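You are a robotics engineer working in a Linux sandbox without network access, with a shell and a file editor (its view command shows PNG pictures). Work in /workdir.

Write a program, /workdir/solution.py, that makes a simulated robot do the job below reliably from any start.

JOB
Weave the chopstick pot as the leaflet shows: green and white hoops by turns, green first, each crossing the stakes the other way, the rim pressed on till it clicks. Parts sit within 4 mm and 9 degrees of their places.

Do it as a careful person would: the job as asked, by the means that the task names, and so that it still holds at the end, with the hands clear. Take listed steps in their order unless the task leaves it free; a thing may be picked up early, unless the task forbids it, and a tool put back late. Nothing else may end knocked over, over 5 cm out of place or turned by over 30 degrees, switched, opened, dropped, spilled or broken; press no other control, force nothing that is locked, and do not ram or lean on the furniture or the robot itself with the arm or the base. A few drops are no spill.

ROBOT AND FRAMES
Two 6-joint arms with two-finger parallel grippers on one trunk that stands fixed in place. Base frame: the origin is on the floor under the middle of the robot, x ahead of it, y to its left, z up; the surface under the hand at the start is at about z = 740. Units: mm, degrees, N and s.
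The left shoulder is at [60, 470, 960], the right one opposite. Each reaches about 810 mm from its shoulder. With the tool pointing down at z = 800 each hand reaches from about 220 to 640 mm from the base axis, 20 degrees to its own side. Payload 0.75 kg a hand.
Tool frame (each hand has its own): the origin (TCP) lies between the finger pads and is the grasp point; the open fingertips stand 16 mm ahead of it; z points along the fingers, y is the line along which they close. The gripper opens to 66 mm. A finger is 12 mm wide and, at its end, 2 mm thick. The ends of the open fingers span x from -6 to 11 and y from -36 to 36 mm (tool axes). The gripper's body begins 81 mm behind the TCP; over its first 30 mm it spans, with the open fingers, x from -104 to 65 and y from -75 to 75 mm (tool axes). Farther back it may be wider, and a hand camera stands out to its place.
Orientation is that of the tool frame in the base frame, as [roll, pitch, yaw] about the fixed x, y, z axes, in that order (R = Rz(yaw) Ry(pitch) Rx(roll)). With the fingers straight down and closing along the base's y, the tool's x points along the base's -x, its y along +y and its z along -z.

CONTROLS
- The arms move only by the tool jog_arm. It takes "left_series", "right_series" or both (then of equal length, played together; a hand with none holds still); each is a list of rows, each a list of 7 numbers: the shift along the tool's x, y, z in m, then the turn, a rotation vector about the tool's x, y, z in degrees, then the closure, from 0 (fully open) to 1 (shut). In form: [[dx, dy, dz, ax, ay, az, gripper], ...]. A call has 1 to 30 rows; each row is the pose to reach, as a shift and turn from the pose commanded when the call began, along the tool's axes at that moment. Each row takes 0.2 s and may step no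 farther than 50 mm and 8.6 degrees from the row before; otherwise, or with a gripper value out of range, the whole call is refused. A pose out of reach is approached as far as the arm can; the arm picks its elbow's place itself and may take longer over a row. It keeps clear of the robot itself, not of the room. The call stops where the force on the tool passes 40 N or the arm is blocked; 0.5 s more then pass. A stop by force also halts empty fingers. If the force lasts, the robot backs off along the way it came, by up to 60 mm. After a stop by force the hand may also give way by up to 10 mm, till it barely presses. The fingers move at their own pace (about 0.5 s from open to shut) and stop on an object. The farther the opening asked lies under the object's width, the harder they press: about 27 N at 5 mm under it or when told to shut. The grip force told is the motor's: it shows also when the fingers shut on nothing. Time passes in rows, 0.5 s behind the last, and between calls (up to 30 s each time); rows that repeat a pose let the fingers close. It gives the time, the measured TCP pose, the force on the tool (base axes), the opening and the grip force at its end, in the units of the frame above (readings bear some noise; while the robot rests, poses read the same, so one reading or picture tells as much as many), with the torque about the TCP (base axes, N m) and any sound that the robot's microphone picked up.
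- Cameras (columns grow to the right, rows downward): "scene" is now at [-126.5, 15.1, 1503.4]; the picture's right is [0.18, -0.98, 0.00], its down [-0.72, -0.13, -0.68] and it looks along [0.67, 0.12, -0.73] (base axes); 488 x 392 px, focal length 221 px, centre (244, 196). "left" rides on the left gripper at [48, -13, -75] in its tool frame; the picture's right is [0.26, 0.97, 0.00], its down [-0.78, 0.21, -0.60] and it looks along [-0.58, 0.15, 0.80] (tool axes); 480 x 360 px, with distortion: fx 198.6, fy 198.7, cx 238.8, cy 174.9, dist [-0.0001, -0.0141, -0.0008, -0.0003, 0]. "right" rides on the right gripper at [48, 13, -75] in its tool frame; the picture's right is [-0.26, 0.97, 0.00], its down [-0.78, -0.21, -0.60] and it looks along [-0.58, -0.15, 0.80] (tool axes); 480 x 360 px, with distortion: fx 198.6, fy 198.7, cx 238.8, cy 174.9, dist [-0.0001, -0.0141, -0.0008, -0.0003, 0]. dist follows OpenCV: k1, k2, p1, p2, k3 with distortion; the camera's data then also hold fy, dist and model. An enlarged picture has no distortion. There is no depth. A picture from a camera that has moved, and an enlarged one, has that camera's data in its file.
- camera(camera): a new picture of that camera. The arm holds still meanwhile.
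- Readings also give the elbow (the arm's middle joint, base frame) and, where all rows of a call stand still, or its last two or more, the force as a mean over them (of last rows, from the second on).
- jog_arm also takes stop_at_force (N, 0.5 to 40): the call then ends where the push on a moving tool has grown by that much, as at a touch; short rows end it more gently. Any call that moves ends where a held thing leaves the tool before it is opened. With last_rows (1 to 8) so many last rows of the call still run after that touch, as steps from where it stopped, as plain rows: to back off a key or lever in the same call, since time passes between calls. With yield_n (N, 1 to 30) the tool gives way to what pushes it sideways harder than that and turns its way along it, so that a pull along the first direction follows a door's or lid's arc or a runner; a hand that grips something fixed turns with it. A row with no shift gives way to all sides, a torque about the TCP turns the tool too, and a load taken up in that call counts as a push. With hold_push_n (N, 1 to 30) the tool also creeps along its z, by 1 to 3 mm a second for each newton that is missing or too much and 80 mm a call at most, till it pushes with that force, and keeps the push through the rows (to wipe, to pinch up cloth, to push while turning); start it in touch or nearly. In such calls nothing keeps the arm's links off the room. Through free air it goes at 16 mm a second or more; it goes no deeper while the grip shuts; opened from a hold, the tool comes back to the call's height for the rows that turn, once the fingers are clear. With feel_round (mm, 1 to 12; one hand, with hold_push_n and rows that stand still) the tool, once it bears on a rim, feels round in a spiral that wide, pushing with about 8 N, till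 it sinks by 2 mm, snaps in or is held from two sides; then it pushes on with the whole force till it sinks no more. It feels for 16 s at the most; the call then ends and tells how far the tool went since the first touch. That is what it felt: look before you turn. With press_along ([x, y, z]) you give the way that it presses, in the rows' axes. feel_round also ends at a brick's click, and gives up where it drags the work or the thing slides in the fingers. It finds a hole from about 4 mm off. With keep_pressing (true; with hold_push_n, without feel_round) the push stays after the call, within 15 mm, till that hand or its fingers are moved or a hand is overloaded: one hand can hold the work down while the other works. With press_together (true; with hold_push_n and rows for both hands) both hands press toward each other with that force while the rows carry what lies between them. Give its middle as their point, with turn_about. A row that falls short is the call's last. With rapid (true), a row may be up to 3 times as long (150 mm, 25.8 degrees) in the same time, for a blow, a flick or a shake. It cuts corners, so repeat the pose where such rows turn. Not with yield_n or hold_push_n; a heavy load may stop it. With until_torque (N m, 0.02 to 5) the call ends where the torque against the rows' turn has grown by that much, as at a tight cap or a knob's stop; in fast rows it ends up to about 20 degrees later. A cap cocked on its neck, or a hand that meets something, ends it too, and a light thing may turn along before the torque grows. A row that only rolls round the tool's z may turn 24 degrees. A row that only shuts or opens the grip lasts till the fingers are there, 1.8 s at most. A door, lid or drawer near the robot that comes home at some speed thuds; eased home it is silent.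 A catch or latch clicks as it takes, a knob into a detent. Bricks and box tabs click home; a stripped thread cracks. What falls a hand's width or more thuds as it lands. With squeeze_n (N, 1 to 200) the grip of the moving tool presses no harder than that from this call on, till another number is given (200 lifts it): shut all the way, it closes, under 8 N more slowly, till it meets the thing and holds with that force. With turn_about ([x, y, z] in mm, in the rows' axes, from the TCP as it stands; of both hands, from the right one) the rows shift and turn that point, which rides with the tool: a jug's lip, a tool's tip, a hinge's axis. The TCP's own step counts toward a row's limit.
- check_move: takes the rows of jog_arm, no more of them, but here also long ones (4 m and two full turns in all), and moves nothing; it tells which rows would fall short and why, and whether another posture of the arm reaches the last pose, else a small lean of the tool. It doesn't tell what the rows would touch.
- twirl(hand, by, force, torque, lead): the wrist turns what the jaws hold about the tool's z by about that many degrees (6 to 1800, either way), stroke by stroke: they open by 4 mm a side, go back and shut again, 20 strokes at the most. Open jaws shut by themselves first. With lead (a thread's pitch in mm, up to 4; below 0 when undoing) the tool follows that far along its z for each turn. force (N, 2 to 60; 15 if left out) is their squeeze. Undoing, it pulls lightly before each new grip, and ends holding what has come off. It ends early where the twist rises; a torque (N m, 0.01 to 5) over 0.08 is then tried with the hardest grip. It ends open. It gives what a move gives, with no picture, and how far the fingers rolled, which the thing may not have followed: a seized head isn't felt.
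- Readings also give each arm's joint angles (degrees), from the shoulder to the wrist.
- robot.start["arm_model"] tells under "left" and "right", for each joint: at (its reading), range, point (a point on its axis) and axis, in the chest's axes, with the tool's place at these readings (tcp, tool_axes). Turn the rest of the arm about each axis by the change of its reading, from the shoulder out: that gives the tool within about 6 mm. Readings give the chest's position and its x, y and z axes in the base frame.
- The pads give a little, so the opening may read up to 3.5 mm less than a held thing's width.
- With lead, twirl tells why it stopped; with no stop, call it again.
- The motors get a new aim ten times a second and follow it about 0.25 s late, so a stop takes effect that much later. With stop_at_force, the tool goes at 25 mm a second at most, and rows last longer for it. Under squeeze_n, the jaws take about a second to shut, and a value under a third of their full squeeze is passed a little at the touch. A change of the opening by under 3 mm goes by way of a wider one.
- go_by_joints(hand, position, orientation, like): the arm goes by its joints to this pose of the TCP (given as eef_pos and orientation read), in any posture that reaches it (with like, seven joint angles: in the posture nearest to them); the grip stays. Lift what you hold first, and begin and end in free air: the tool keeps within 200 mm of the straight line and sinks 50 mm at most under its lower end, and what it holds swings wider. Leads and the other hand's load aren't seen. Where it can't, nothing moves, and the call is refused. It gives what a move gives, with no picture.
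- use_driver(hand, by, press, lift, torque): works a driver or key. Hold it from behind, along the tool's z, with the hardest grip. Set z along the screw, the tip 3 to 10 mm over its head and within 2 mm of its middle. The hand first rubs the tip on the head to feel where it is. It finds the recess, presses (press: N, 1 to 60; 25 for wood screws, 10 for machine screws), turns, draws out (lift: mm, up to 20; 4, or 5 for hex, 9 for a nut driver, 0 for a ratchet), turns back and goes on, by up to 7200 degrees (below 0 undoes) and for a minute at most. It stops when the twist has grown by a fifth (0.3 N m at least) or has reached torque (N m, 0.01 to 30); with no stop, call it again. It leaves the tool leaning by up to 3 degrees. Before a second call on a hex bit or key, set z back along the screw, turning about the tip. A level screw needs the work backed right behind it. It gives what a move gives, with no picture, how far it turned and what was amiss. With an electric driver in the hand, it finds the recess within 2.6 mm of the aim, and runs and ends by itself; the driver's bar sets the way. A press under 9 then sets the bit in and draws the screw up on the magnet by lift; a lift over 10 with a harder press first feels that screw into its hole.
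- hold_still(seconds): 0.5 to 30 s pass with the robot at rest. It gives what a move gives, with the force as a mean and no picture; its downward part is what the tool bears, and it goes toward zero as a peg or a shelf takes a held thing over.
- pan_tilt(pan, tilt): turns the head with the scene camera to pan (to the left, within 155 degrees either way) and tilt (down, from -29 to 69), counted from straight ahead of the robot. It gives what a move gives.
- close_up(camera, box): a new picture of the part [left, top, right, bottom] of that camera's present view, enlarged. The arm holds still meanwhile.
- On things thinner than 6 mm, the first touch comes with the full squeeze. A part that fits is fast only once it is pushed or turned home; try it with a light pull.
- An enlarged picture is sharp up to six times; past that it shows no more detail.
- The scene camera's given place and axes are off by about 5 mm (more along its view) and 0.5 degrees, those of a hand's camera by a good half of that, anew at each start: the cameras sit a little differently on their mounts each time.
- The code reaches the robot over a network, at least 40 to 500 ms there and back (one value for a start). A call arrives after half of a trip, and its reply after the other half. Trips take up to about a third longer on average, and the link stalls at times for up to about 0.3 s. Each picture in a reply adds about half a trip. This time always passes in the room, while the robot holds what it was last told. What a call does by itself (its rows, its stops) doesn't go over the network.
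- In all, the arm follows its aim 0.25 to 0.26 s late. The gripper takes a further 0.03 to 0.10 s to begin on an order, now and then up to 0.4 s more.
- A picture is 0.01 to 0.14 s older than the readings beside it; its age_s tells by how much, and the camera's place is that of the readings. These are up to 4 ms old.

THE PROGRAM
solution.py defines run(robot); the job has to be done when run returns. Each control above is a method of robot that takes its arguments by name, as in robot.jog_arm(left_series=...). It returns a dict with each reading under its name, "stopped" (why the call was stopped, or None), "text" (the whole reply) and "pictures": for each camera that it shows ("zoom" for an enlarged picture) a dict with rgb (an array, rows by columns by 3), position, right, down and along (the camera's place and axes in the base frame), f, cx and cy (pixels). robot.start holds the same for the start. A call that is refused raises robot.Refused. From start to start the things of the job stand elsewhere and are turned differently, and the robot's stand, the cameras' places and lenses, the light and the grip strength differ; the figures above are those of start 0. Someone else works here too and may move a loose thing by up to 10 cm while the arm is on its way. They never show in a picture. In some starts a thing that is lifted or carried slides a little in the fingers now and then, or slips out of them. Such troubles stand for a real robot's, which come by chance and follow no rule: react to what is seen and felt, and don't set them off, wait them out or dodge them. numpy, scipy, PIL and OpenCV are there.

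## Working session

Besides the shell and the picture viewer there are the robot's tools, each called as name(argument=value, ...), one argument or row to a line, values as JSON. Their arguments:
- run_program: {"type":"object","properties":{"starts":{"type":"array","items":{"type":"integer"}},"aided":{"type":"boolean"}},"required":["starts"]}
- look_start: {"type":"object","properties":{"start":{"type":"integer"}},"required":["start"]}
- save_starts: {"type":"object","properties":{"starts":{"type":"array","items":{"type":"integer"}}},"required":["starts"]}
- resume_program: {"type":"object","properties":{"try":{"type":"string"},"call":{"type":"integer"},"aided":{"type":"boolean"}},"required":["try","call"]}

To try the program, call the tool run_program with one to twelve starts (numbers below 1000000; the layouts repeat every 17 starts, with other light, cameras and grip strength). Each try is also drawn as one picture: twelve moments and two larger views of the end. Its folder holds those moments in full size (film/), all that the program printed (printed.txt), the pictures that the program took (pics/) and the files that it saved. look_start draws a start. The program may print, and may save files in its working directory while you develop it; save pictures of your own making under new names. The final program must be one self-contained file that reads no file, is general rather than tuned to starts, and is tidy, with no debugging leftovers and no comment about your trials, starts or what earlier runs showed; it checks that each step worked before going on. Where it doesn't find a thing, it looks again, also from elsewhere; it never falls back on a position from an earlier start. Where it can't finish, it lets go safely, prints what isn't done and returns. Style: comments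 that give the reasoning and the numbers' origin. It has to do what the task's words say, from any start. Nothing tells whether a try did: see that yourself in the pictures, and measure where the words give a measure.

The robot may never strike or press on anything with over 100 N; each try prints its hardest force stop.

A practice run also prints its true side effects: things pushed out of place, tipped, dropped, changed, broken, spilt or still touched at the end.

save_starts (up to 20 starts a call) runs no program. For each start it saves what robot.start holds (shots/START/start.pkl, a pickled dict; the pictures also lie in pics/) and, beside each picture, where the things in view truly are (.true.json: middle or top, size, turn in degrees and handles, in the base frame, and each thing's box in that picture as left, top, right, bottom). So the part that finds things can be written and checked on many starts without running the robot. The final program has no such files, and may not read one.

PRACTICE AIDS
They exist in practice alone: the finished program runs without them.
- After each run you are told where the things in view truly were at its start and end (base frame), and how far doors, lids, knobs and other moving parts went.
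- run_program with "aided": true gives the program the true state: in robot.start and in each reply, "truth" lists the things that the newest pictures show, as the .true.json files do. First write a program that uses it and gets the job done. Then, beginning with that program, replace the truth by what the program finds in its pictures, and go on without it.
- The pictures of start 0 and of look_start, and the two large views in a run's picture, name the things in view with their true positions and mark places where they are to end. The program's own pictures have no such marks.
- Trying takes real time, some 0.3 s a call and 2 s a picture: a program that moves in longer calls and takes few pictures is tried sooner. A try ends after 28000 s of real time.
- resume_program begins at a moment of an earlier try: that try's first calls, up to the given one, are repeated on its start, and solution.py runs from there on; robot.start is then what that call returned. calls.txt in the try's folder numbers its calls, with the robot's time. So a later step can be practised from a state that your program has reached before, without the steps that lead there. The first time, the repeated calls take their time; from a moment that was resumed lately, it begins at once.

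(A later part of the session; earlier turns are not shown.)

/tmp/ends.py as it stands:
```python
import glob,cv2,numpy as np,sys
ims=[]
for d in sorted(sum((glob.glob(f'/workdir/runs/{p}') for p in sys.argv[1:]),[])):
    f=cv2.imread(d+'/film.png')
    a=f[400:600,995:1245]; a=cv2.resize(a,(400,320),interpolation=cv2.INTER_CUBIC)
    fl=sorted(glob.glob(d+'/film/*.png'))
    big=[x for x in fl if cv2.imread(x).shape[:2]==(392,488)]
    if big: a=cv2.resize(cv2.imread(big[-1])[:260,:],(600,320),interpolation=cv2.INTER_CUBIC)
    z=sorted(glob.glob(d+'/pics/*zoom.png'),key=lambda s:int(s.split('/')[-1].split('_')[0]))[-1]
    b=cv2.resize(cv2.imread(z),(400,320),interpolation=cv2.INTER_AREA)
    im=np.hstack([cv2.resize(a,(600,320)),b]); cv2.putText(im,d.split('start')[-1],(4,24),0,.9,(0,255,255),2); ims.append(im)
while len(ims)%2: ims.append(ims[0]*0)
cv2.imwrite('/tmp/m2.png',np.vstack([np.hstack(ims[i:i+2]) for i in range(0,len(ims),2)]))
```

View /tmp/m2.png

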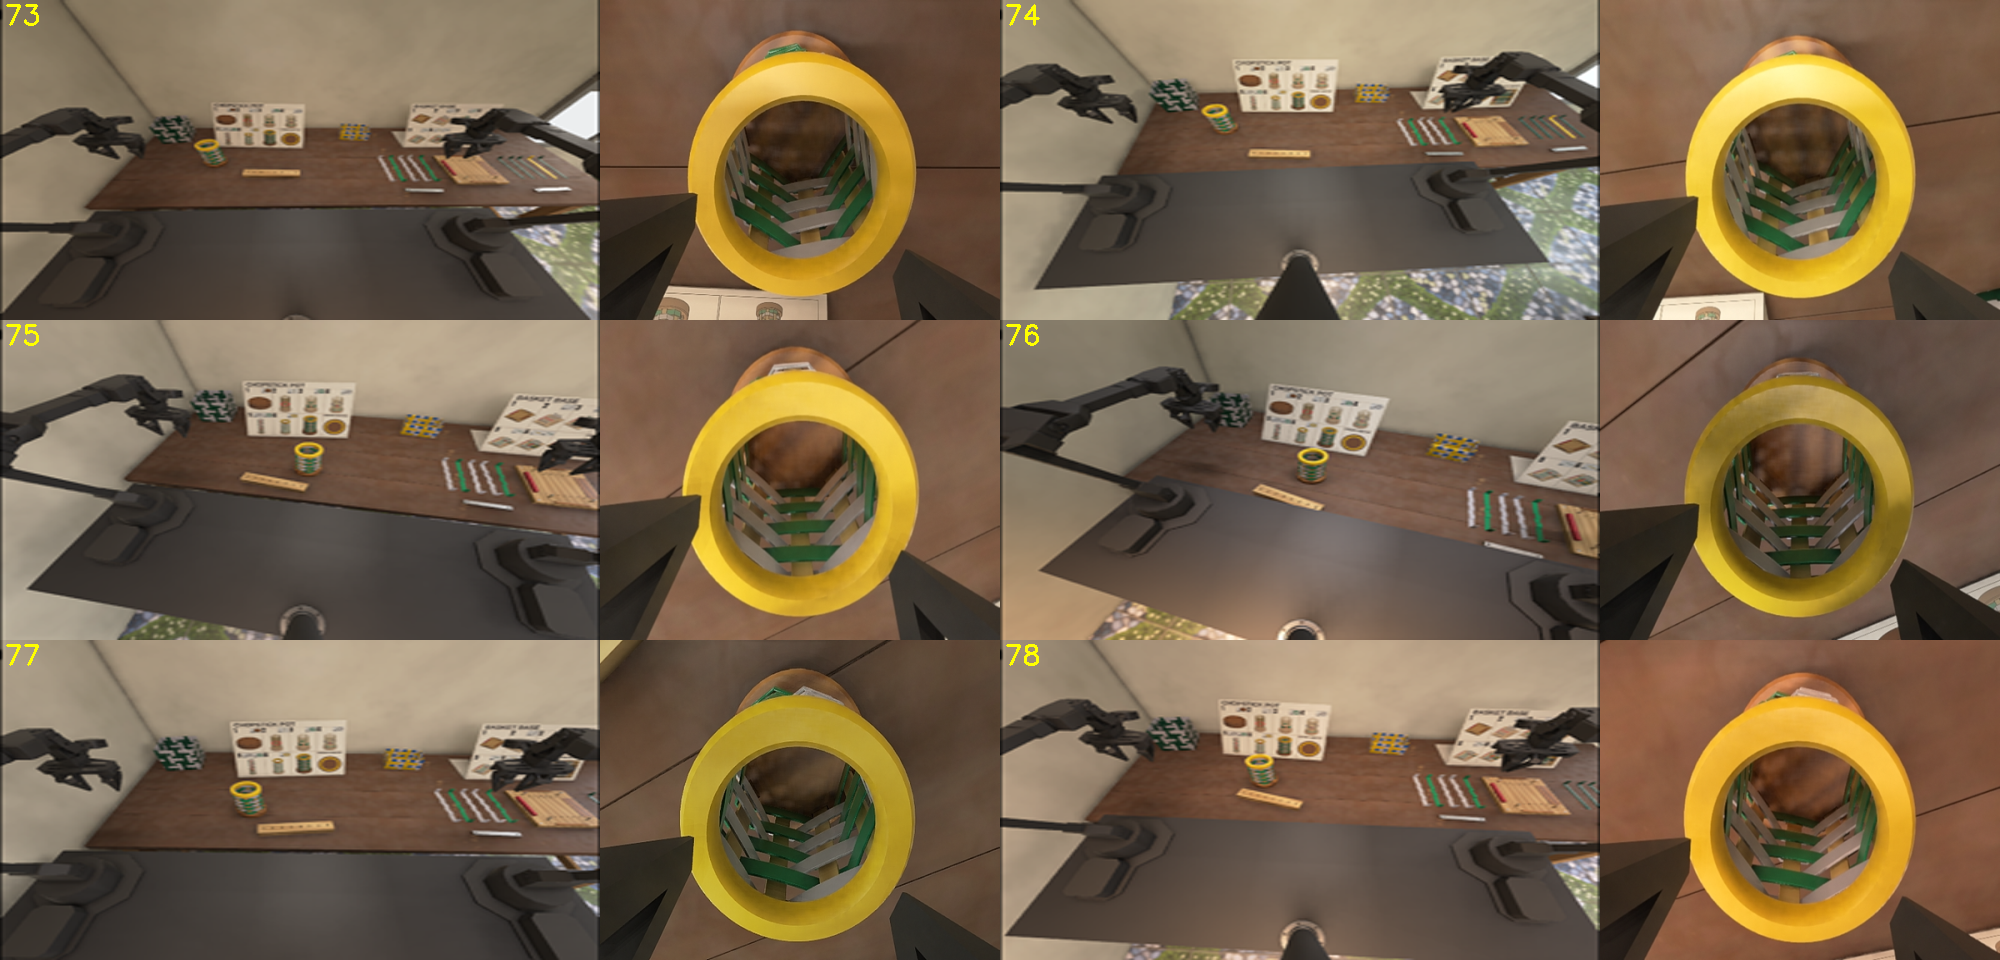

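run_program(
  starts=[79,80,81,82,83,84],
)

```text
start 79: the program ran to its end; ended at 1223 s after 720 calls; force stops 0; side effects: none; picture: runs/042_start79/film.png
truly, at the start (base frame, mm): wooden pot foot middle [655.0, 114.0, 753.0], turned -122.0 degrees; bamboo stake middle [346.0, 112.0, 821.0], turned -78.0 degrees; bamboo stake middle [351.0, 88.0, 821.0], turned -78.0 degrees; bamboo stake middle [358.0, 57.0, 821.0], turned -78.0 degrees; bamboo stake middle [364.0, 33.0, 821.0], turned -78.0 degrees; bamboo stake middle [370.0, 2.0, 821.0], turned -78.0 degrees; bamboo stake middle [376.0, -22.0, 821.0], turned -78.0 degrees; bamboo stake middle [382.0, -49.0, 821.0], turned -78.0 degrees; bamboo stake middle [388.0, -80.0, 821.0], turned -78.0 degrees; strap hoop middle [385.0, 220.0, 747.0], turned -82.0 degrees; strap hoop middle [506.0, -66.0, 747.0], turned -88.0 degrees; strap hoop middle [387.0, 368.0, 747.0], turned -73.0 degrees; strap hoop middle [398.0, -299.0, 747.0], turned -38.0 degrees; strap hoop middle [506.0, 199.0, 747.0], turned -90.0 degrees; strap hoop middle [484.0, -177.0, 747.0], turned 7.0 degrees; strap hoop middle [576.0, 336.0, 747.0], turned 69.0 degrees
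truly, at the end (base frame, mm): wooden pot foot middle [487.0, 225.0, 753.0], turned -122.0 degrees; bamboo stake middle [519.0, 205.0, 819.0], turned -32.0 degrees; bamboo stake middle [523.0, 234.0, 819.0], turned -167.0 degrees; bamboo stake middle [496.0, 188.0, 819.0], turned -77.0 degrees; bamboo stake middle [507.0, 258.0, 819.0], turned -122.0 degrees; bamboo stake middle [467.0, 193.0, 819.0], turned -122.0 degrees; bamboo stake middle [478.0, 262.0, 819.0], turned -77.0 degrees; bamboo stake middle [450.0, 217.0, 819.0], turned -167.0 degrees; bamboo stake middle [454.0, 245.0, 819.0], turned 148.0 degrees; strap hoop middle [485.0, 226.0, 863.0], turned -77.0 degrees; strap hoop middle [486.0, 225.0, 788.0], turned -122.0 degrees; strap hoop middle [486.0, 226.0, 803.0], turned -78.0 degrees; strap hoop middle [486.0, 225.0, 848.0], turned -32.0 degrees; strap hoop middle [485.0, 225.0, 833.0], turned 10.0 degrees; strap hoop middle [486.0, 224.0, 818.0], turned -32.0 degrees; strap hoop middle [488.0, 226.0, 773.0], turned 12.0 degrees
The pot is woven, and its rim has clicked.

start 80: the program ran to its end; ended at 1552 s after 818 calls; force stops 0; side effects: none; picture: runs/042_start80/film.png
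truly, at the start (base frame, mm): wooden pot foot middle [547.0, 52.0, 753.0], turned 10.0 degrees; bamboo stake middle [299.0, 158.0, 821.0], turned -63.0 degrees; bamboo stake middle [310.0, 136.0, 821.0], turned -63.0 degrees; bamboo stake middle [325.0, 108.0, 821.0], turned -63.0 degrees; bamboo stake middle [336.0, 86.0, 821.0], turned -63.0 degrees; bamboo stake middle [351.0, 58.0, 821.0], turned -63.0 degrees; bamboo stake middle [362.0, 37.0, 821.0], turned -63.0 degrees; bamboo stake middle [375.0, 12.0, 821.0], turned -63.0 degrees; bamboo stake middle [389.0, -16.0, 821.0], turned -63.0 degrees; strap hoop middle [355.0, 327.0, 747.0], turned -116.0 degrees; strap hoop middle [329.0, -119.0, 747.0], turned -53.0 degrees; strap hoop middle [341.0, 476.0, 747.0], turned -171.0 degrees; strap hoop middle [351.0, -283.0, 747.0], turned -115.0 degrees; strap hoop middle [563.0, 213.0, 747.0], turned 78.0 degrees; strap hoop middle [485.0, -81.0, 747.0], turned -4.0 degrees; strap hoop middle [509.0, 460.0, 747.0], turned -48.0 degrees
truly, at the end (base frame, mm): wooden pot foot middle [445.0, 156.0, 753.0], turned 4.0 degrees; bamboo stake middle [473.0, 131.0, 819.0], turned -41.0 degrees; bamboo stake middle [483.0, 158.0, 819.0], turned -176.0 degrees; bamboo stake middle [447.0, 118.0, 819.0], turned -86.0 degrees; bamboo stake middle [470.0, 185.0, 819.0], turned -131.0 degrees; bamboo stake middle [420.0, 127.0, 819.0], turned -131.0 degrees; bamboo stake middle [442.0, 194.0, 819.0], turned -86.0 degrees; bamboo stake middle [407.0, 153.0, 819.0], turned -176.0 degrees; bamboo stake middle [416.0, 181.0, 819.0], turned 139.0 degrees; strap hoop middle [445.0, 157.0, 803.0], turned -175.0 degrees; strap hoop middle [445.0, 155.0, 788.0], turned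 -40.0 degrees; strap hoop middle [446.0, 157.0, 833.0], turned -173.0 degrees; strap hoop middle [445.0, 158.0, 878.0], turned -40.0 degrees; strap hoop middle [445.0, 158.0, 863.0], turned 3.0 degrees; strap hoop middle [445.0, 157.0, 818.0], turned 46.0 degrees; strap hoop middle [444.0, 157.0, 773.0], turned -83.0 degrees
Trying again: the white hoop is not where it was.
The pot is woven, and its rim has clicked.

start 81: the program ran to its end; ended at 1268 s after 735 calls; force stops 0; side effects: none; picture: runs/042_start81/film.png
truly, at the start (base frame, mm): wooden pot foot middle [475.0, 9.0, 753.0], turned -152.0 degrees; bamboo stake middle [263.0, 142.0, 821.0], turned -90.0 degrees; bamboo stake middle [263.0, 117.0, 821.0], turned -90.0 degrees; bamboo stake middle [263.0, 86.0, 821.0], turned -90.0 degrees; bamboo stake middle [263.0, 61.0, 821.0], turned -90.0 degrees; bamboo stake middle [263.0, 30.0, 821.0], turned -90.0 degrees; bamboo stake middle [263.0, 5.0, 821.0], turned -90.0 degrees; bamboo stake middle [263.0, -23.0, 821.0], turned -90.0 degrees; bamboo stake middle [263.0, -54.0, 821.0], turned -90.0 degrees; strap hoop middle [279.0, 241.0, 747.0], turned -89.0 degrees; strap hoop middle [302.0, -148.0, 747.0], turned 87.0 degrees; strap hoop middle [304.0, 412.0, 747.0], turned -76.0 degrees; strap hoop middle [303.0, -321.0, 747.0], turned 11.0 degrees; strap hoop middle [481.0, 242.0, 747.0], turned 2.0 degrees; strap hoop middle [439.0, -153.0, 747.0], turned 95.0 degrees; strap hoop middle [446.0, 425.0, 747.0], turned -167.0 degrees
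truly, at the end (base frame, mm): wooden pot foot middle [387.0, 108.0, 753.0], turned -154.0 degrees; bamboo stake middle [403.0, 74.0, 819.0], turned -64.0 degrees; bamboo stake middle [423.0, 96.0, 819.0], turned 161.0 degrees; bamboo stake middle [375.0, 72.0, 819.0], turned -109.0 degrees; bamboo stake middle [421.0, 125.0, 819.0], turned -154.0 degrees; bamboo stake middle [352.0, 92.0, 819.0], turned -154.0 degrees; bamboo stake middle [400.0, 144.0, 819.0], turned -109.0 degrees; bamboo stake middle [351.0, 121.0, 819.0], turned 161.0 degrees; bamboo stake middle [370.0, 142.0, 819.0], turned 116.0 degrees; strap hoop middle [387.0, 108.0, 773.0], turned -65.0 degrees; strap hoop middle [388.0, 109.0, 788.0], turned 73.0 degrees; strap hoop middle [386.0, 110.0, 833.0], turned -64.0 degrees; strap hoop middle [387.0, 109.0, 848.0], turned 71.0 degrees; strap hoop middle [386.0, 109.0, 803.0], turned 26.0 degrees; strap hoop middle [385.0, 109.0, 818.0], turned 71.0 degrees; strap hoop middle [386.0, 110.0, 863.0], turned -154.0 degrees
Trying again: the green hoop is not where it was.
The pot is woven, and its rim has clicked.

start 82: the program ran to its end; ended at 1266 s after 722 calls; force stops 0; side effects: none; picture: runs/042_start82/film.png
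truly, at the start (base frame, mm): wooden pot foot middle [454.0, 93.0, 753.0], turned 69.0 degrees; bamboo stake middle [275.0, 176.0, 821.0], turned -90.0 degrees; bamboo stake middle [275.0, 152.0, 821.0], turned -90.0 degrees; bamboo stake middle [275.0, 120.0, 821.0], turned -90.0 degrees; bamboo stake middle [275.0, 96.0, 821.0], turned -90.0 degrees; bamboo stake middle [275.0, 64.0, 821.0], turned -90.0 degrees; bamboo stake middle [275.0, 40.0, 821.0], turned -90.0 degrees; bamboo stake middle [275.0, 12.0, 821.0], turned -90.0 degrees; bamboo stake middle [275.0, -20.0, 821.0], turned -90.0 degrees; strap hoop middle [296.0, 299.0, 747.0], turned -151.0 degrees; strap hoop middle [269.0, -121.0, 747.0], turned 82.0 degrees; strap hoop middle [361.0, 463.0, 747.0], turned -20.0 degrees; strap hoop middle [335.0, -252.0, 747.0], turned -20.0 degrees; strap hoop middle [454.0, 247.0, 747.0], turned -171.0 degrees; strap hoop middle [423.0, -129.0, 747.0], turned 16.0 degrees; strap hoop middle [482.0, 373.0, 747.0], turned 11.0 degrees
truly, at the end (base frame, mm): wooden pot foot middle [387.0, 128.0, 753.0], turned 69.0 degrees; bamboo stake middle [402.0, 93.0, 819.0], turned -65.0 degrees; bamboo stake middle [423.0, 115.0, 819.0], turned 160.0 degrees; bamboo stake middle [373.0, 92.0, 819.0], turned -111.0 degrees; bamboo stake middle [422.0, 144.0, 819.0], turned -156.0 degrees; bamboo stake middle [352.0, 112.0, 819.0], turned -156.0 degrees; bamboo stake middle [401.0, 163.0, 819.0], turned -110.0 degrees; bamboo stake middle [351.0, 141.0, 819.0], turned 160.0 degrees; bamboo stake middle [371.0, 163.0, 819.0], turned 115.0 degrees; strap hoop middle [386.0, 129.0, 803.0], turned -155.0 degrees; strap hoop middle [386.0, 128.0, 788.0], turned 74.0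 degrees; strap hoop middle [385.0, 129.0, 863.0], turned 25.0 degrees; strap hoop middle [386.0, 129.0, 848.0], turned -20.0 degrees; strap hoop middle [387.0, 128.0, 773.0], turned -156.0 degrees; strap hoop middle [387.0, 129.0, 818.0], turned -21.0 degrees; strap hoop middle [386.0, 129.0, 833.0], turned 28.0 degrees
The pot is woven, and its rim has clicked.

start 83: the program ran to its end; ended at 1050 s after 629 calls; force stops 0; side effects: none; picture: runs/042_start83/film.png
truly, at the start (base frame, mm): wooden pot foot middle [409.0, 137.0, 753.0], turned 170.0 degrees; bamboo stake middle [221.0, 259.0, 821.0], turned -90.0 degrees; bamboo stake middle [222.0, 235.0, 821.0], turned -90.0 degrees; bamboo stake middle [222.0, 203.0, 821.0], turned -90.0 degrees; bamboo stake middle [222.0, 179.0, 821.0], turned -90.0 degrees; bamboo stake middle [222.0, 147.0, 821.0], turned -90.0 degrees; bamboo stake middle [222.0, 123.0, 821.0], turned -90.0 degrees; bamboo stake middle [222.0, 95.0, 821.0], turned -90.0 degrees; bamboo stake middle [222.0, 63.0, 821.0], turned -90.0 degrees; strap hoop middle [221.0, 336.0, 747.0], turned -89.0 degrees; strap hoop middle [235.0, -32.0, 747.0], turned 42.0 degrees; strap hoop middle [231.0, 455.0, 747.0], turned 47.0 degrees; strap hoop middle [295.0, -306.0, 747.0], turned -21.0 degrees; strap hoop middle [362.0, 338.0, 747.0], turned 66.0 degrees; strap hoop middle [368.0, -85.0, 747.0], turned -17.0 degrees; strap hoop middle [364.0, 508.0, 747.0], turned 14.0 degrees
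truly, at the end (base frame, mm): wooden pot foot middle [404.0, 144.0, 753.0], turned 172.0 degrees; bamboo stake middle [427.0, 114.0, 819.0], turned -53.0 degrees; bamboo stake middle [442.0, 140.0, 819.0], turned 172.0 degrees; bamboo stake middle [399.0, 107.0, 819.0], turned -98.0 degrees; bamboo stake middle [435.0, 168.0, 819.0], turned -143.0 degrees; bamboo stake middle [374.0, 122.0, 819.0], turned -143.0 degrees; bamboo stake middle [409.0, 183.0, 819.0], turned -98.0 degrees; bamboo stake middle [367.0, 149.0, 819.0], turned 172.0 degrees; bamboo stake middle [381.0, 175.0, 819.0], turned 127.0 degrees; strap hoop middle [406.0, 146.0, 863.0], turned -54.0 degrees; strap hoop middle [403.0, 144.0, 788.0], turned 80.0 degrees; strap hoop middle [406.0, 146.0, 833.0], turned 126.0 degrees; strap hoop middle [405.0, 146.0, 848.0], turned -8.0 degrees; strap hoop middle [404.0, 146.0, 803.0], turned 38.0 degrees; strap hoop middle [404.0, 146.0, 818.0], turned 82.0 degrees; strap hoop middle [405.0, 146.0, 773.0], turned 36.0 degrees
The pot is woven, and its rim has clicked.

start 84: the program ran to its end; ended at 1023 s after 615 calls; force stops 0; side effects: none; picture: runs/042_start84/film.png
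truly, at the start (base frame, mm): wooden pot foot middle [489.0, 231.0, 753.0], turned -8.0 degrees; bamboo stake middle [296.0, 353.0, 821.0], turned -104.0 degrees; bamboo stake middle [290.0, 329.0, 821.0], turned -104.0 degrees; bamboo stake middle [282.0, 299.0, 821.0], turned -104.0 degrees; bamboo stake middle [276.0, 275.0, 821.0], turned -104.0 degrees; bamboo stake middle [269.0, 244.0, 821.0], turned -104.0 degrees; bamboo stake middle [263.0, 221.0, 821.0], turned -104.0 degrees; bamboo stake middle [257.0, 193.0, 821.0], turned -104.0 degrees; bamboo stake middle [249.0, 163.0, 821.0], turned -104.0 degrees; strap hoop middle [401.0, 348.0, 747.0], turned -179.0 degrees; strap hoop middle [290.0, 11.0, 747.0], turned -96.0 degrees; strap hoop middle [302.0, 482.0, 747.0], turned -39.0 degrees; strap hoop middle [345.0, -153.0, 747.0], turned -27.0 degrees; strap hoop middle [554.0, 391.0, 747.0], turned 177.0 degrees; strap hoop middle [462.0, 86.0, 747.0], turned -9.0 degrees; strap hoop middle [428.0, 545.0, 747.0], turned 175.0 degrees
truly, at the end (base frame, mm): wooden pot foot middle [476.0, 238.0, 753.0], turned -6.0 degrees; bamboo stake middle [514.0, 234.0, 819.0], turned 174.0 degrees; bamboo stake middle [499.0, 209.0, 819.0], turned -51.0 degrees; bamboo stake middle [506.0, 262.0, 819.0], turned -141.0 degrees; bamboo stake middle [472.0, 201.0, 819.0], turned -97.0 degrees; bamboo stake middle [481.0, 276.0, 819.0], turned -97.0 degrees; strap hoop middle [475.0, 240.0, 863.0], turned 127.0 degrees; strap hoop middle [476.0, 238.0, 788.0], turned -93.0 degrees; strap hoop middle [477.0, 238.0, 773.0], turned -48.0 degrees; strap hoop middle [475.0, 240.0, 848.0], turned -9.0 degrees; strap hoop middle [475.0, 238.0, 803.0], turned -142.0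 degrees; strap hoop middle [476.0, 240.0, 818.0], turned -7.0 degrees; strap hoop middle [475.0, 239.0, 833.0], turned -143.0 degrees; strap hoop middle [474.0, 238.0, 878.0], turned 84.0 degrees; pot rim middle [476.0, 238.0, 894.0], turned -89.0 degrees; steel bar middle [275.0, -440.0, 746.0], turned -93.0 degrees
The pot is woven, and its rim has clicked.
```

```bash
cd /workdir; python3 /tmp/ends.py '042_*'; cmp solution.py /tmp/solution_041.py
```

```text
(no output)
```

View /tmp/m2.png

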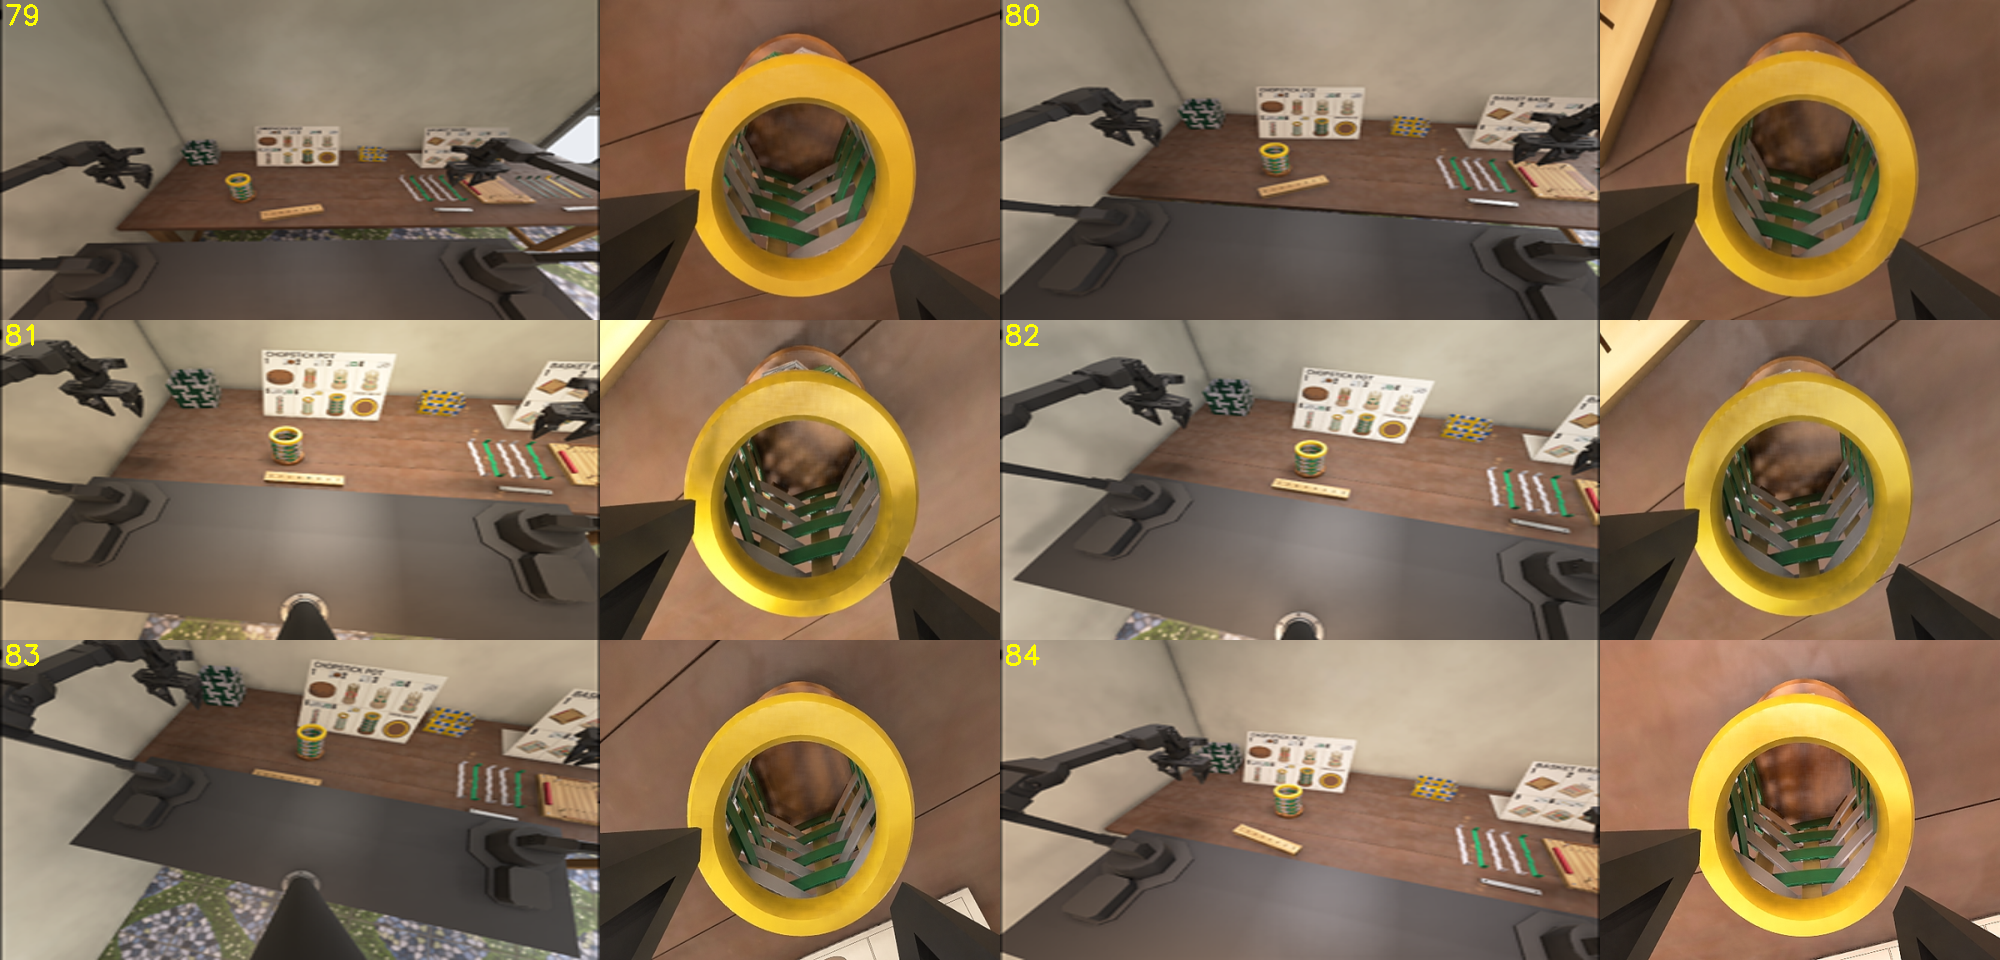

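run_program(
  starts=[85,86,87,88,89],
)

```text
start 85: the program ran to its end; ended at 1145 s after 660 calls; force stops 0; side effects: none; picture: runs/043_start85/film.png
truly, at the start (base frame, mm): wooden pot foot middle [526.0, 181.0, 753.0], turned 86.0 degrees; bamboo stake middle [310.0, 258.0, 821.0], turned -68.0 degrees; bamboo stake middle [319.0, 235.0, 821.0], turned -68.0 degrees; bamboo stake middle [331.0, 206.0, 821.0], turned -68.0 degrees; bamboo stake middle [340.0, 183.0, 821.0], turned -68.0 degrees; bamboo stake middle [351.0, 154.0, 821.0], turned -68.0 degrees; bamboo stake middle [360.0, 131.0, 821.0], turned -68.0 degrees; bamboo stake middle [371.0, 105.0, 821.0], turned -68.0 degrees; bamboo stake middle [382.0, 76.0, 821.0], turned -68.0 degrees; strap hoop middle [316.0, 427.0, 747.0], turned 166.0 degrees; strap hoop middle [322.0, -92.0, 747.0], turned 7.0 degrees; strap hoop middle [352.0, 580.0, 747.0], turned -101.0 degrees; strap hoop middle [358.0, -214.0, 747.0], turned 179.0 degrees; strap hoop middle [576.0, 378.0, 747.0], turned -9.0 degrees; strap hoop middle [449.0, -60.0, 747.0], turned -26.0 degrees; strap hoop middle [583.0, 504.0, 747.0], turned -68.0 degrees
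truly, at the end (base frame, mm): wooden pot foot middle [478.0, 190.0, 753.0], turned 88.0 degrees; bamboo stake middle [504.0, 162.0, 819.0], turned -47.0 degrees; bamboo stake middle [516.0, 189.0, 819.0], turned 178.0 degrees; bamboo stake middle [477.0, 152.0, 819.0], turned -92.0 degrees; bamboo stake middle [506.0, 216.0, 819.0], turned -137.0 degrees; bamboo stake middle [450.0, 164.0, 819.0], turned -137.0 degrees; bamboo stake middle [480.0, 228.0, 819.0], turned -92.0 degrees; bamboo stake middle [440.0, 191.0, 819.0], turned 178.0 degrees; bamboo stake middle [452.0, 218.0, 819.0], turned 134.0 degrees; strap hoop middle [477.0, 190.0, 773.0], turned 132.0 degrees; strap hoop middle [478.0, 189.0, 788.0], turned -1.0 degrees; strap hoop middle [476.0, 190.0, 863.0], turned -138.0 degrees; strap hoop middle [477.0, 191.0, 848.0], turned 179.0 degrees; strap hoop middle [478.0, 191.0, 833.0], turned -49.0 degrees; strap hoop middle [477.0, 191.0, 818.0], turned -92.0 degrees; strap hoop middle [477.0, 190.0, 803.0], turned -47.0 degrees
The pot is woven, and its rim has clicked.

start 86: the program ran to its end; ended at 1748 s after 797 calls; force stops 0; side effects: none; picture: runs/043_start86/film.png
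truly, at the start (base frame, mm): wooden pot foot middle [438.0, 22.0, 753.0], turned 45.0 degrees; bamboo stake middle [294.0, 195.0, 821.0], turned -89.0 degrees; bamboo stake middle [294.0, 171.0, 821.0], turned -89.0 degrees; bamboo stake middle [295.0, 139.0, 821.0], turned -89.0 degrees; bamboo stake middle [295.0, 115.0, 821.0], turned -89.0 degrees; bamboo stake middle [296.0, 83.0, 821.0], turned -89.0 degrees; bamboo stake middle [296.0, 59.0, 821.0], turned -89.0 degrees; bamboo stake middle [296.0, 31.0, 821.0], turned -89.0 degrees; bamboo stake middle [297.0, -1.0, 821.0], turned -89.0 degrees; strap hoop middle [338.0, 317.0, 747.0], turned -114.0 degrees; strap hoop middle [331.0, -155.0, 747.0], turned 81.0 degrees; strap hoop middle [368.0, 491.0, 747.0], turned -136.0 degrees; strap hoop middle [424.0, -289.0, 747.0], turned -63.0 degrees; strap hoop middle [615.0, 86.0, 747.0], turned 129.0 degrees; strap hoop middle [458.0, -152.0, 747.0], turned -7.0 degrees; strap hoop middle [495.0, 397.0, 747.0], turned 2.0 degrees
truly, at the end (base frame, mm): wooden pot foot middle [403.0, 104.0, 753.0], turned 47.0 degrees; bamboo stake middle [430.0, 78.0, 819.0], turned -43.0 degrees; bamboo stake middle [404.0, 67.0, 819.0], turned -88.0 degrees; bamboo stake middle [441.0, 106.0, 819.0], turned -178.0 degrees; bamboo stake middle [377.0, 77.0, 819.0], turned -133.0 degrees; bamboo stake middle [429.0, 132.0, 819.0], turned -133.0 degrees; bamboo stake middle [365.0, 103.0, 819.0], turned -178.0 degrees; bamboo stake middle [401.0, 142.0, 819.0], turned -88.0 degrees; bamboo stake middle [375.0, 130.0, 819.0], turned 137.0 degrees; strap hoop middle [404.0, 105.0, 833.0], turned -84.0 degrees; strap hoop middle [404.0, 105.0, 788.0], turned 137.0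 degrees; strap hoop middle [403.0, 103.0, 773.0], turned -175.0 degrees; strap hoop middle [403.0, 105.0, 848.0], turned -43.0 degrees; strap hoop middle [402.0, 106.0, 863.0], turned 92.0 degrees; strap hoop middle [403.0, 104.0, 818.0], turned -43.0 degrees; strap hoop middle [401.0, 104.0, 803.0], turned 2.0 degrees
Trying again: the white hoop is not where it was.
Trying again: the rim is not where it was.
Trying again: the rim is not where it was.
Trying again: the rim is not where it was.
Trying again: the rim is not where it was.
The pot is woven, and its rim has clicked.

start 87: the program ran to its end; ended at 1408 s after 728 calls; force stops 0; side effects: none; picture: runs/043_start87/film.png
truly, at the start (base frame, mm): wooden pot foot middle [452.0, 68.0, 753.0], turned -174.0 degrees; bamboo stake middle [277.0, 233.0, 821.0], turned -96.0 degrees; bamboo stake middle [274.0, 208.0, 821.0], turned -96.0 degrees; bamboo stake middle [271.0, 177.0, 821.0], turned -96.0 degrees; bamboo stake middle [268.0, 153.0, 821.0], turned -96.0 degrees; bamboo stake middle [265.0, 121.0, 821.0], turned -96.0 degrees; bamboo stake middle [262.0, 97.0, 821.0], turned -96.0 degrees; bamboo stake middle [259.0, 69.0, 821.0], turned -96.0 degrees; bamboo stake middle [256.0, 38.0, 821.0], turned -96.0 degrees; strap hoop middle [411.0, 208.0, 747.0], turned 19.0 degrees; strap hoop middle [301.0, -96.0, 747.0], turned -88.0 degrees; strap hoop middle [332.0, 422.0, 747.0], turned -93.0 degrees; strap hoop middle [292.0, -298.0, 747.0], turned -54.0 degrees; strap hoop middle [573.0, 310.0, 747.0], turned -60.0 degrees; strap hoop middle [446.0, -160.0, 747.0], turned 5.0 degrees; strap hoop middle [439.0, 424.0, 747.0], turned -93.0 degrees
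truly, at the end (base frame, mm): wooden pot foot middle [369.0, 85.0, 753.0], turned -172.0 degrees; bamboo stake middle [400.0, 63.0, 819.0], turned 143.0 degrees; bamboo stake middle [375.0, 48.0, 819.0], turned -82.0 degrees; bamboo stake middle [407.0, 91.0, 819.0], turned -172.0 degrees; bamboo stake middle [347.0, 54.0, 819.0], turned -127.0 degrees; bamboo stake middle [392.0, 115.0, 819.0], turned -127.0 degrees; bamboo stake middle [332.0, 79.0, 819.0], turned -172.0 degrees; bamboo stake middle [364.0, 123.0, 819.0], turned -82.0 degrees; bamboo stake middle [339.0, 108.0, 819.0], turned 143.0 degrees; strap hoop middle [369.0, 85.0, 773.0], turned 7.0 degrees; strap hoop middle [368.0, 86.0, 788.0], turned -127.0 degrees; strap hoop middle [368.0, 87.0, 863.0], turned -81.0 degrees; strap hoop middle [368.0, 86.0, 848.0], turned -36.0 degrees; strap hoop middle [369.0, 86.0, 803.0], turned -82.0 degrees; strap hoop middle [369.0, 87.0, 818.0], turned 53.0 degrees; strap hoop middle [368.0, 86.0, 833.0], turned -82.0 degrees
Trying again: the white hoop is not where it was.
The pot is woven, and its rim has clicked.

start 88: the program ran to its end; ended at 1000 s after 607 calls; force stops 0; side effects: none; picture: runs/043_start88/film.png
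truly, at the start (base frame, mm): wooden pot foot middle [465.0, 210.0, 753.0], turned 4.0 degrees; bamboo stake middle [331.0, 222.0, 821.0], turned -115.0 degrees; bamboo stake middle [321.0, 200.0, 821.0], turned -115.0 degrees; bamboo stake middle [308.0, 172.0, 821.0], turned -115.0 degrees; bamboo stake middle [297.0, 149.0, 821.0], turned -115.0 degrees; bamboo stake middle [284.0, 121.0, 821.0], turned -115.0 degrees; bamboo stake middle [273.0, 99.0, 821.0], turned -115.0 degrees; bamboo stake middle [262.0, 73.0, 821.0], turned -115.0 degrees; bamboo stake middle [248.0, 45.0, 821.0], turned -115.0 degrees; strap hoop middle [261.0, 345.0, 747.0], turned -77.0 degrees; strap hoop middle [293.0, -44.0, 747.0], turned -84.0 degrees; strap hoop middle [310.0, 471.0, 747.0], turned 74.0 degrees; strap hoop middle [274.0, -171.0, 747.0], turned -36.0 degrees; strap hoop middle [450.0, 366.0, 747.0], turned 12.0 degrees; strap hoop middle [412.0, -49.0, 747.0], turned 170.0 degrees; strap hoop middle [575.0, 571.0, 747.0], turned -77.0 degrees
truly, at the end (base frame, mm): wooden pot foot middle [458.0, 215.0, 753.0], turned 6.0 degrees; bamboo stake middle [488.0, 191.0, 819.0], turned -39.0 degrees; bamboo stake middle [496.0, 219.0, 819.0], turned -174.0 degrees; bamboo stake middle [462.0, 177.0, 819.0], turned -84.0 degrees; bamboo stake middle [482.0, 244.0, 819.0], turned -129.0 degrees; bamboo stake middle [434.0, 186.0, 819.0], turned -129.0 degrees; bamboo stake middle [454.0, 253.0, 819.0], turned -84.0 degrees; bamboo stake middle [420.0, 211.0, 819.0], turned -174.0 degrees; strap hoop middle [458.0, 215.0, 773.0], turned -85.0 degrees; strap hoop middle [458.0, 216.0, 788.0], turned -39.0 degrees; strap hoop middle [457.0, 215.0, 833.0], turned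 6.0 degrees; strap hoop middle [459.0, 216.0, 848.0], turned -42.0 degrees; strap hoop middle [459.0, 216.0, 803.0], turned 6.0 degrees; strap hoop middle [458.0, 216.0, 818.0], turned -127.0 degrees; strap hoop middle [457.0, 216.0, 863.0], turned -85.0 degrees; strap hoop middle [457.0, 215.0, 878.0], turned 51.0 degrees
The pot is woven, and its rim has clicked.

start 89: the program ran to its end; ended at 1421 s after 661 calls; force stops 0; side effects: none; picture: runs/043_start89/film.png
truly, at the start (base frame, mm): wooden pot foot middle [371.0, 114.0, 753.0], turned -22.0 degrees; bamboo stake middle [250.0, 137.0, 821.0], turned -86.0 degrees; bamboo stake middle [251.0, 113.0, 821.0], turned -86.0 degrees; bamboo stake middle [253.0, 81.0, 821.0], turned -86.0 degrees; bamboo stake middle [255.0, 57.0, 821.0], turned -86.0 degrees; bamboo stake middle [257.0, 26.0, 821.0], turned -86.0 degrees; bamboo stake middle [259.0, 1.0, 821.0], turned -86.0 degrees; bamboo stake middle [261.0, -27.0, 821.0], turned -86.0 degrees; bamboo stake middle [263.0, -58.0, 821.0], turned -86.0 degrees; strap hoop middle [280.0, 245.0, 747.0], turned -101.0 degrees; strap hoop middle [241.0, -162.0, 747.0], turned -74.0 degrees; strap hoop middle [266.0, 413.0, 747.0], turned 43.0 degrees; strap hoop middle [237.0, -309.0, 747.0], turned -54.0 degrees; strap hoop middle [497.0, 257.0, 747.0], turned 98.0 degrees; strap hoop middle [353.0, -41.0, 747.0], turned 171.0 degrees; strap hoop middle [523.0, 373.0, 747.0], turned 92.0 degrees
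truly, at the end (base frame, mm): wooden pot foot middle [367.0, 119.0, 753.0], turned -20.0 degrees; bamboo stake middle [383.0, 85.0, 819.0], turned -64.0 degrees; bamboo stake middle [403.0, 107.0, 819.0], turned 160.0 degrees; bamboo stake middle [354.0, 84.0, 819.0], turned -110.0 degrees; bamboo stake middle [401.0, 136.0, 819.0], turned -155.0 degrees; bamboo stake middle [332.0, 103.0, 819.0], turned -155.0 degrees; bamboo stake middle [379.0, 155.0, 819.0], turned -109.0 degrees; bamboo stake middle [331.0, 132.0, 819.0], turned 160.0 degrees; bamboo stake middle [350.0, 154.0, 819.0], turned 115.0 degrees; strap hoop middle [366.0, 120.0, 863.0], turned -64.0 degrees; strap hoop middle [365.0, 118.0, 818.0], turned -110.0 degrees; strap hoop middle [366.0, 119.0, 773.0], turned 25.0 degrees; strap hoop middle [367.0, 121.0, 848.0], turned -110.0 degrees; strap hoop middle [366.0, 119.0, 803.0], turned 115.0 degrees; strap hoop middle [366.0, 120.0, 788.0], turned 161.0 degrees; strap hoop middle [367.0, 119.0, 833.0], turned 115.0 degrees
The pot is woven, and its rim has clicked.
```

```bash
cd /workdir; python3 /tmp/ends.py '043_*'; grep -n "go_by_joints" runs/043_start86/calls.txt | cut -c1-110; cat /tmp/sheet.py
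```

```text
1:1 1.0 s go_by_joints
2:2 2.3 s go_by_joints
626:626 1366.6 s go_by_joints
705:705 1540.3 s go_by_joints
715:715 1563.5 s go_by_joints
725:725 1585.8 s go_by_joints
735:735 1608.7 s go_by_joints
796:796 1742.8 s go_by_joints
import glob,cv2,numpy as np,sys
run,a,b=sys.argv[1],int(sys.argv[2]),int(sys.argv[3]); W=int(sys.argv[4]) if len(sys.argv)>4 else 320
fs=[f for f in sorted(glob.glob(f'/workdir/runs/{run}/pics/*zoom.png')) if a<=int(f.split('/')[-1].split('_')[0])<=b]
ims=[]
for f in fs:
    im=cv2.resize(cv2.imread(f),(W,W*3//4),interpolation=cv2.INTER_AREA); cv2.putText(im,f.split('/')[-1].split('_')[0],(4,16),0,.6,(0,255,255),2); ims.append(im)
n=1600//W
while len(ims)%n: ims.append(ims[0]*0)
cv2.imwrite('/tmp/m2.png',np.vstack([np.hstack(ims[i:i+n]) for i in range(0,len(ims),n)]))
print(len(fs))
```

View /tmp/m2.png

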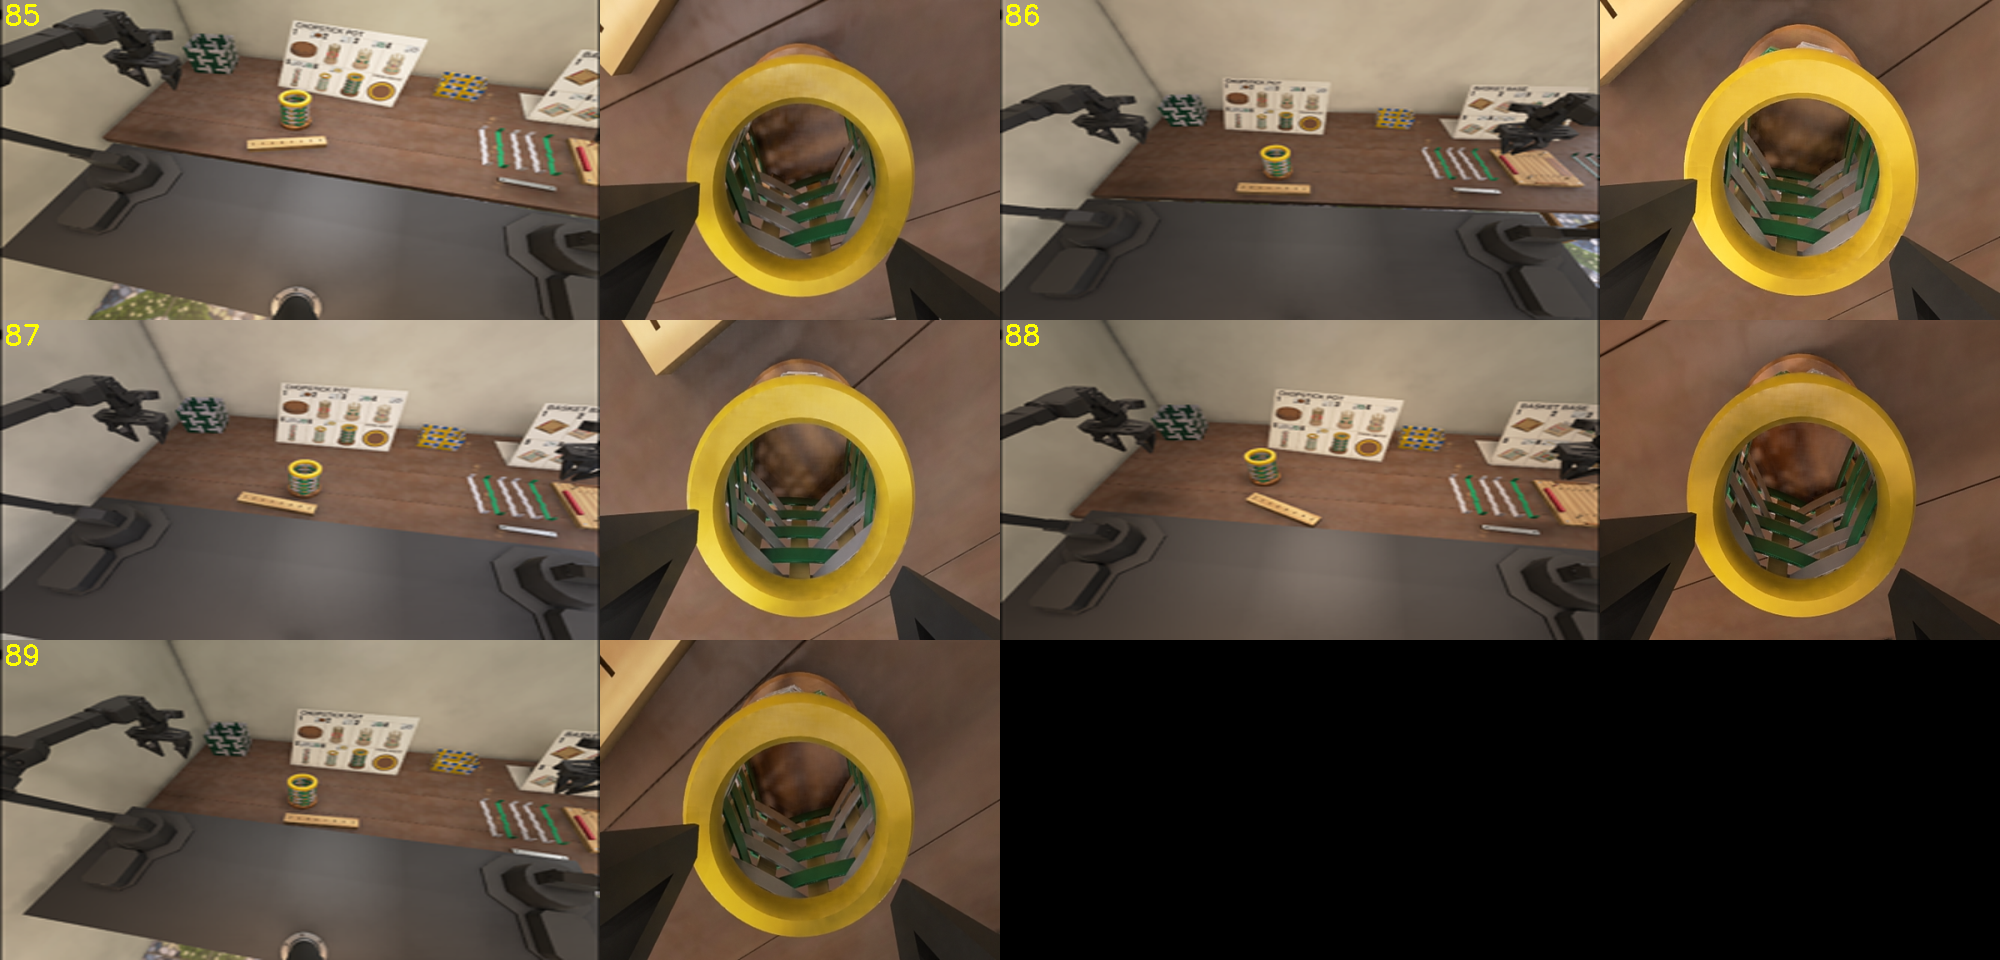

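```bash
cd /workdir; python3 /tmp/sheet.py 043_start86 696 760
```

```text
24
```

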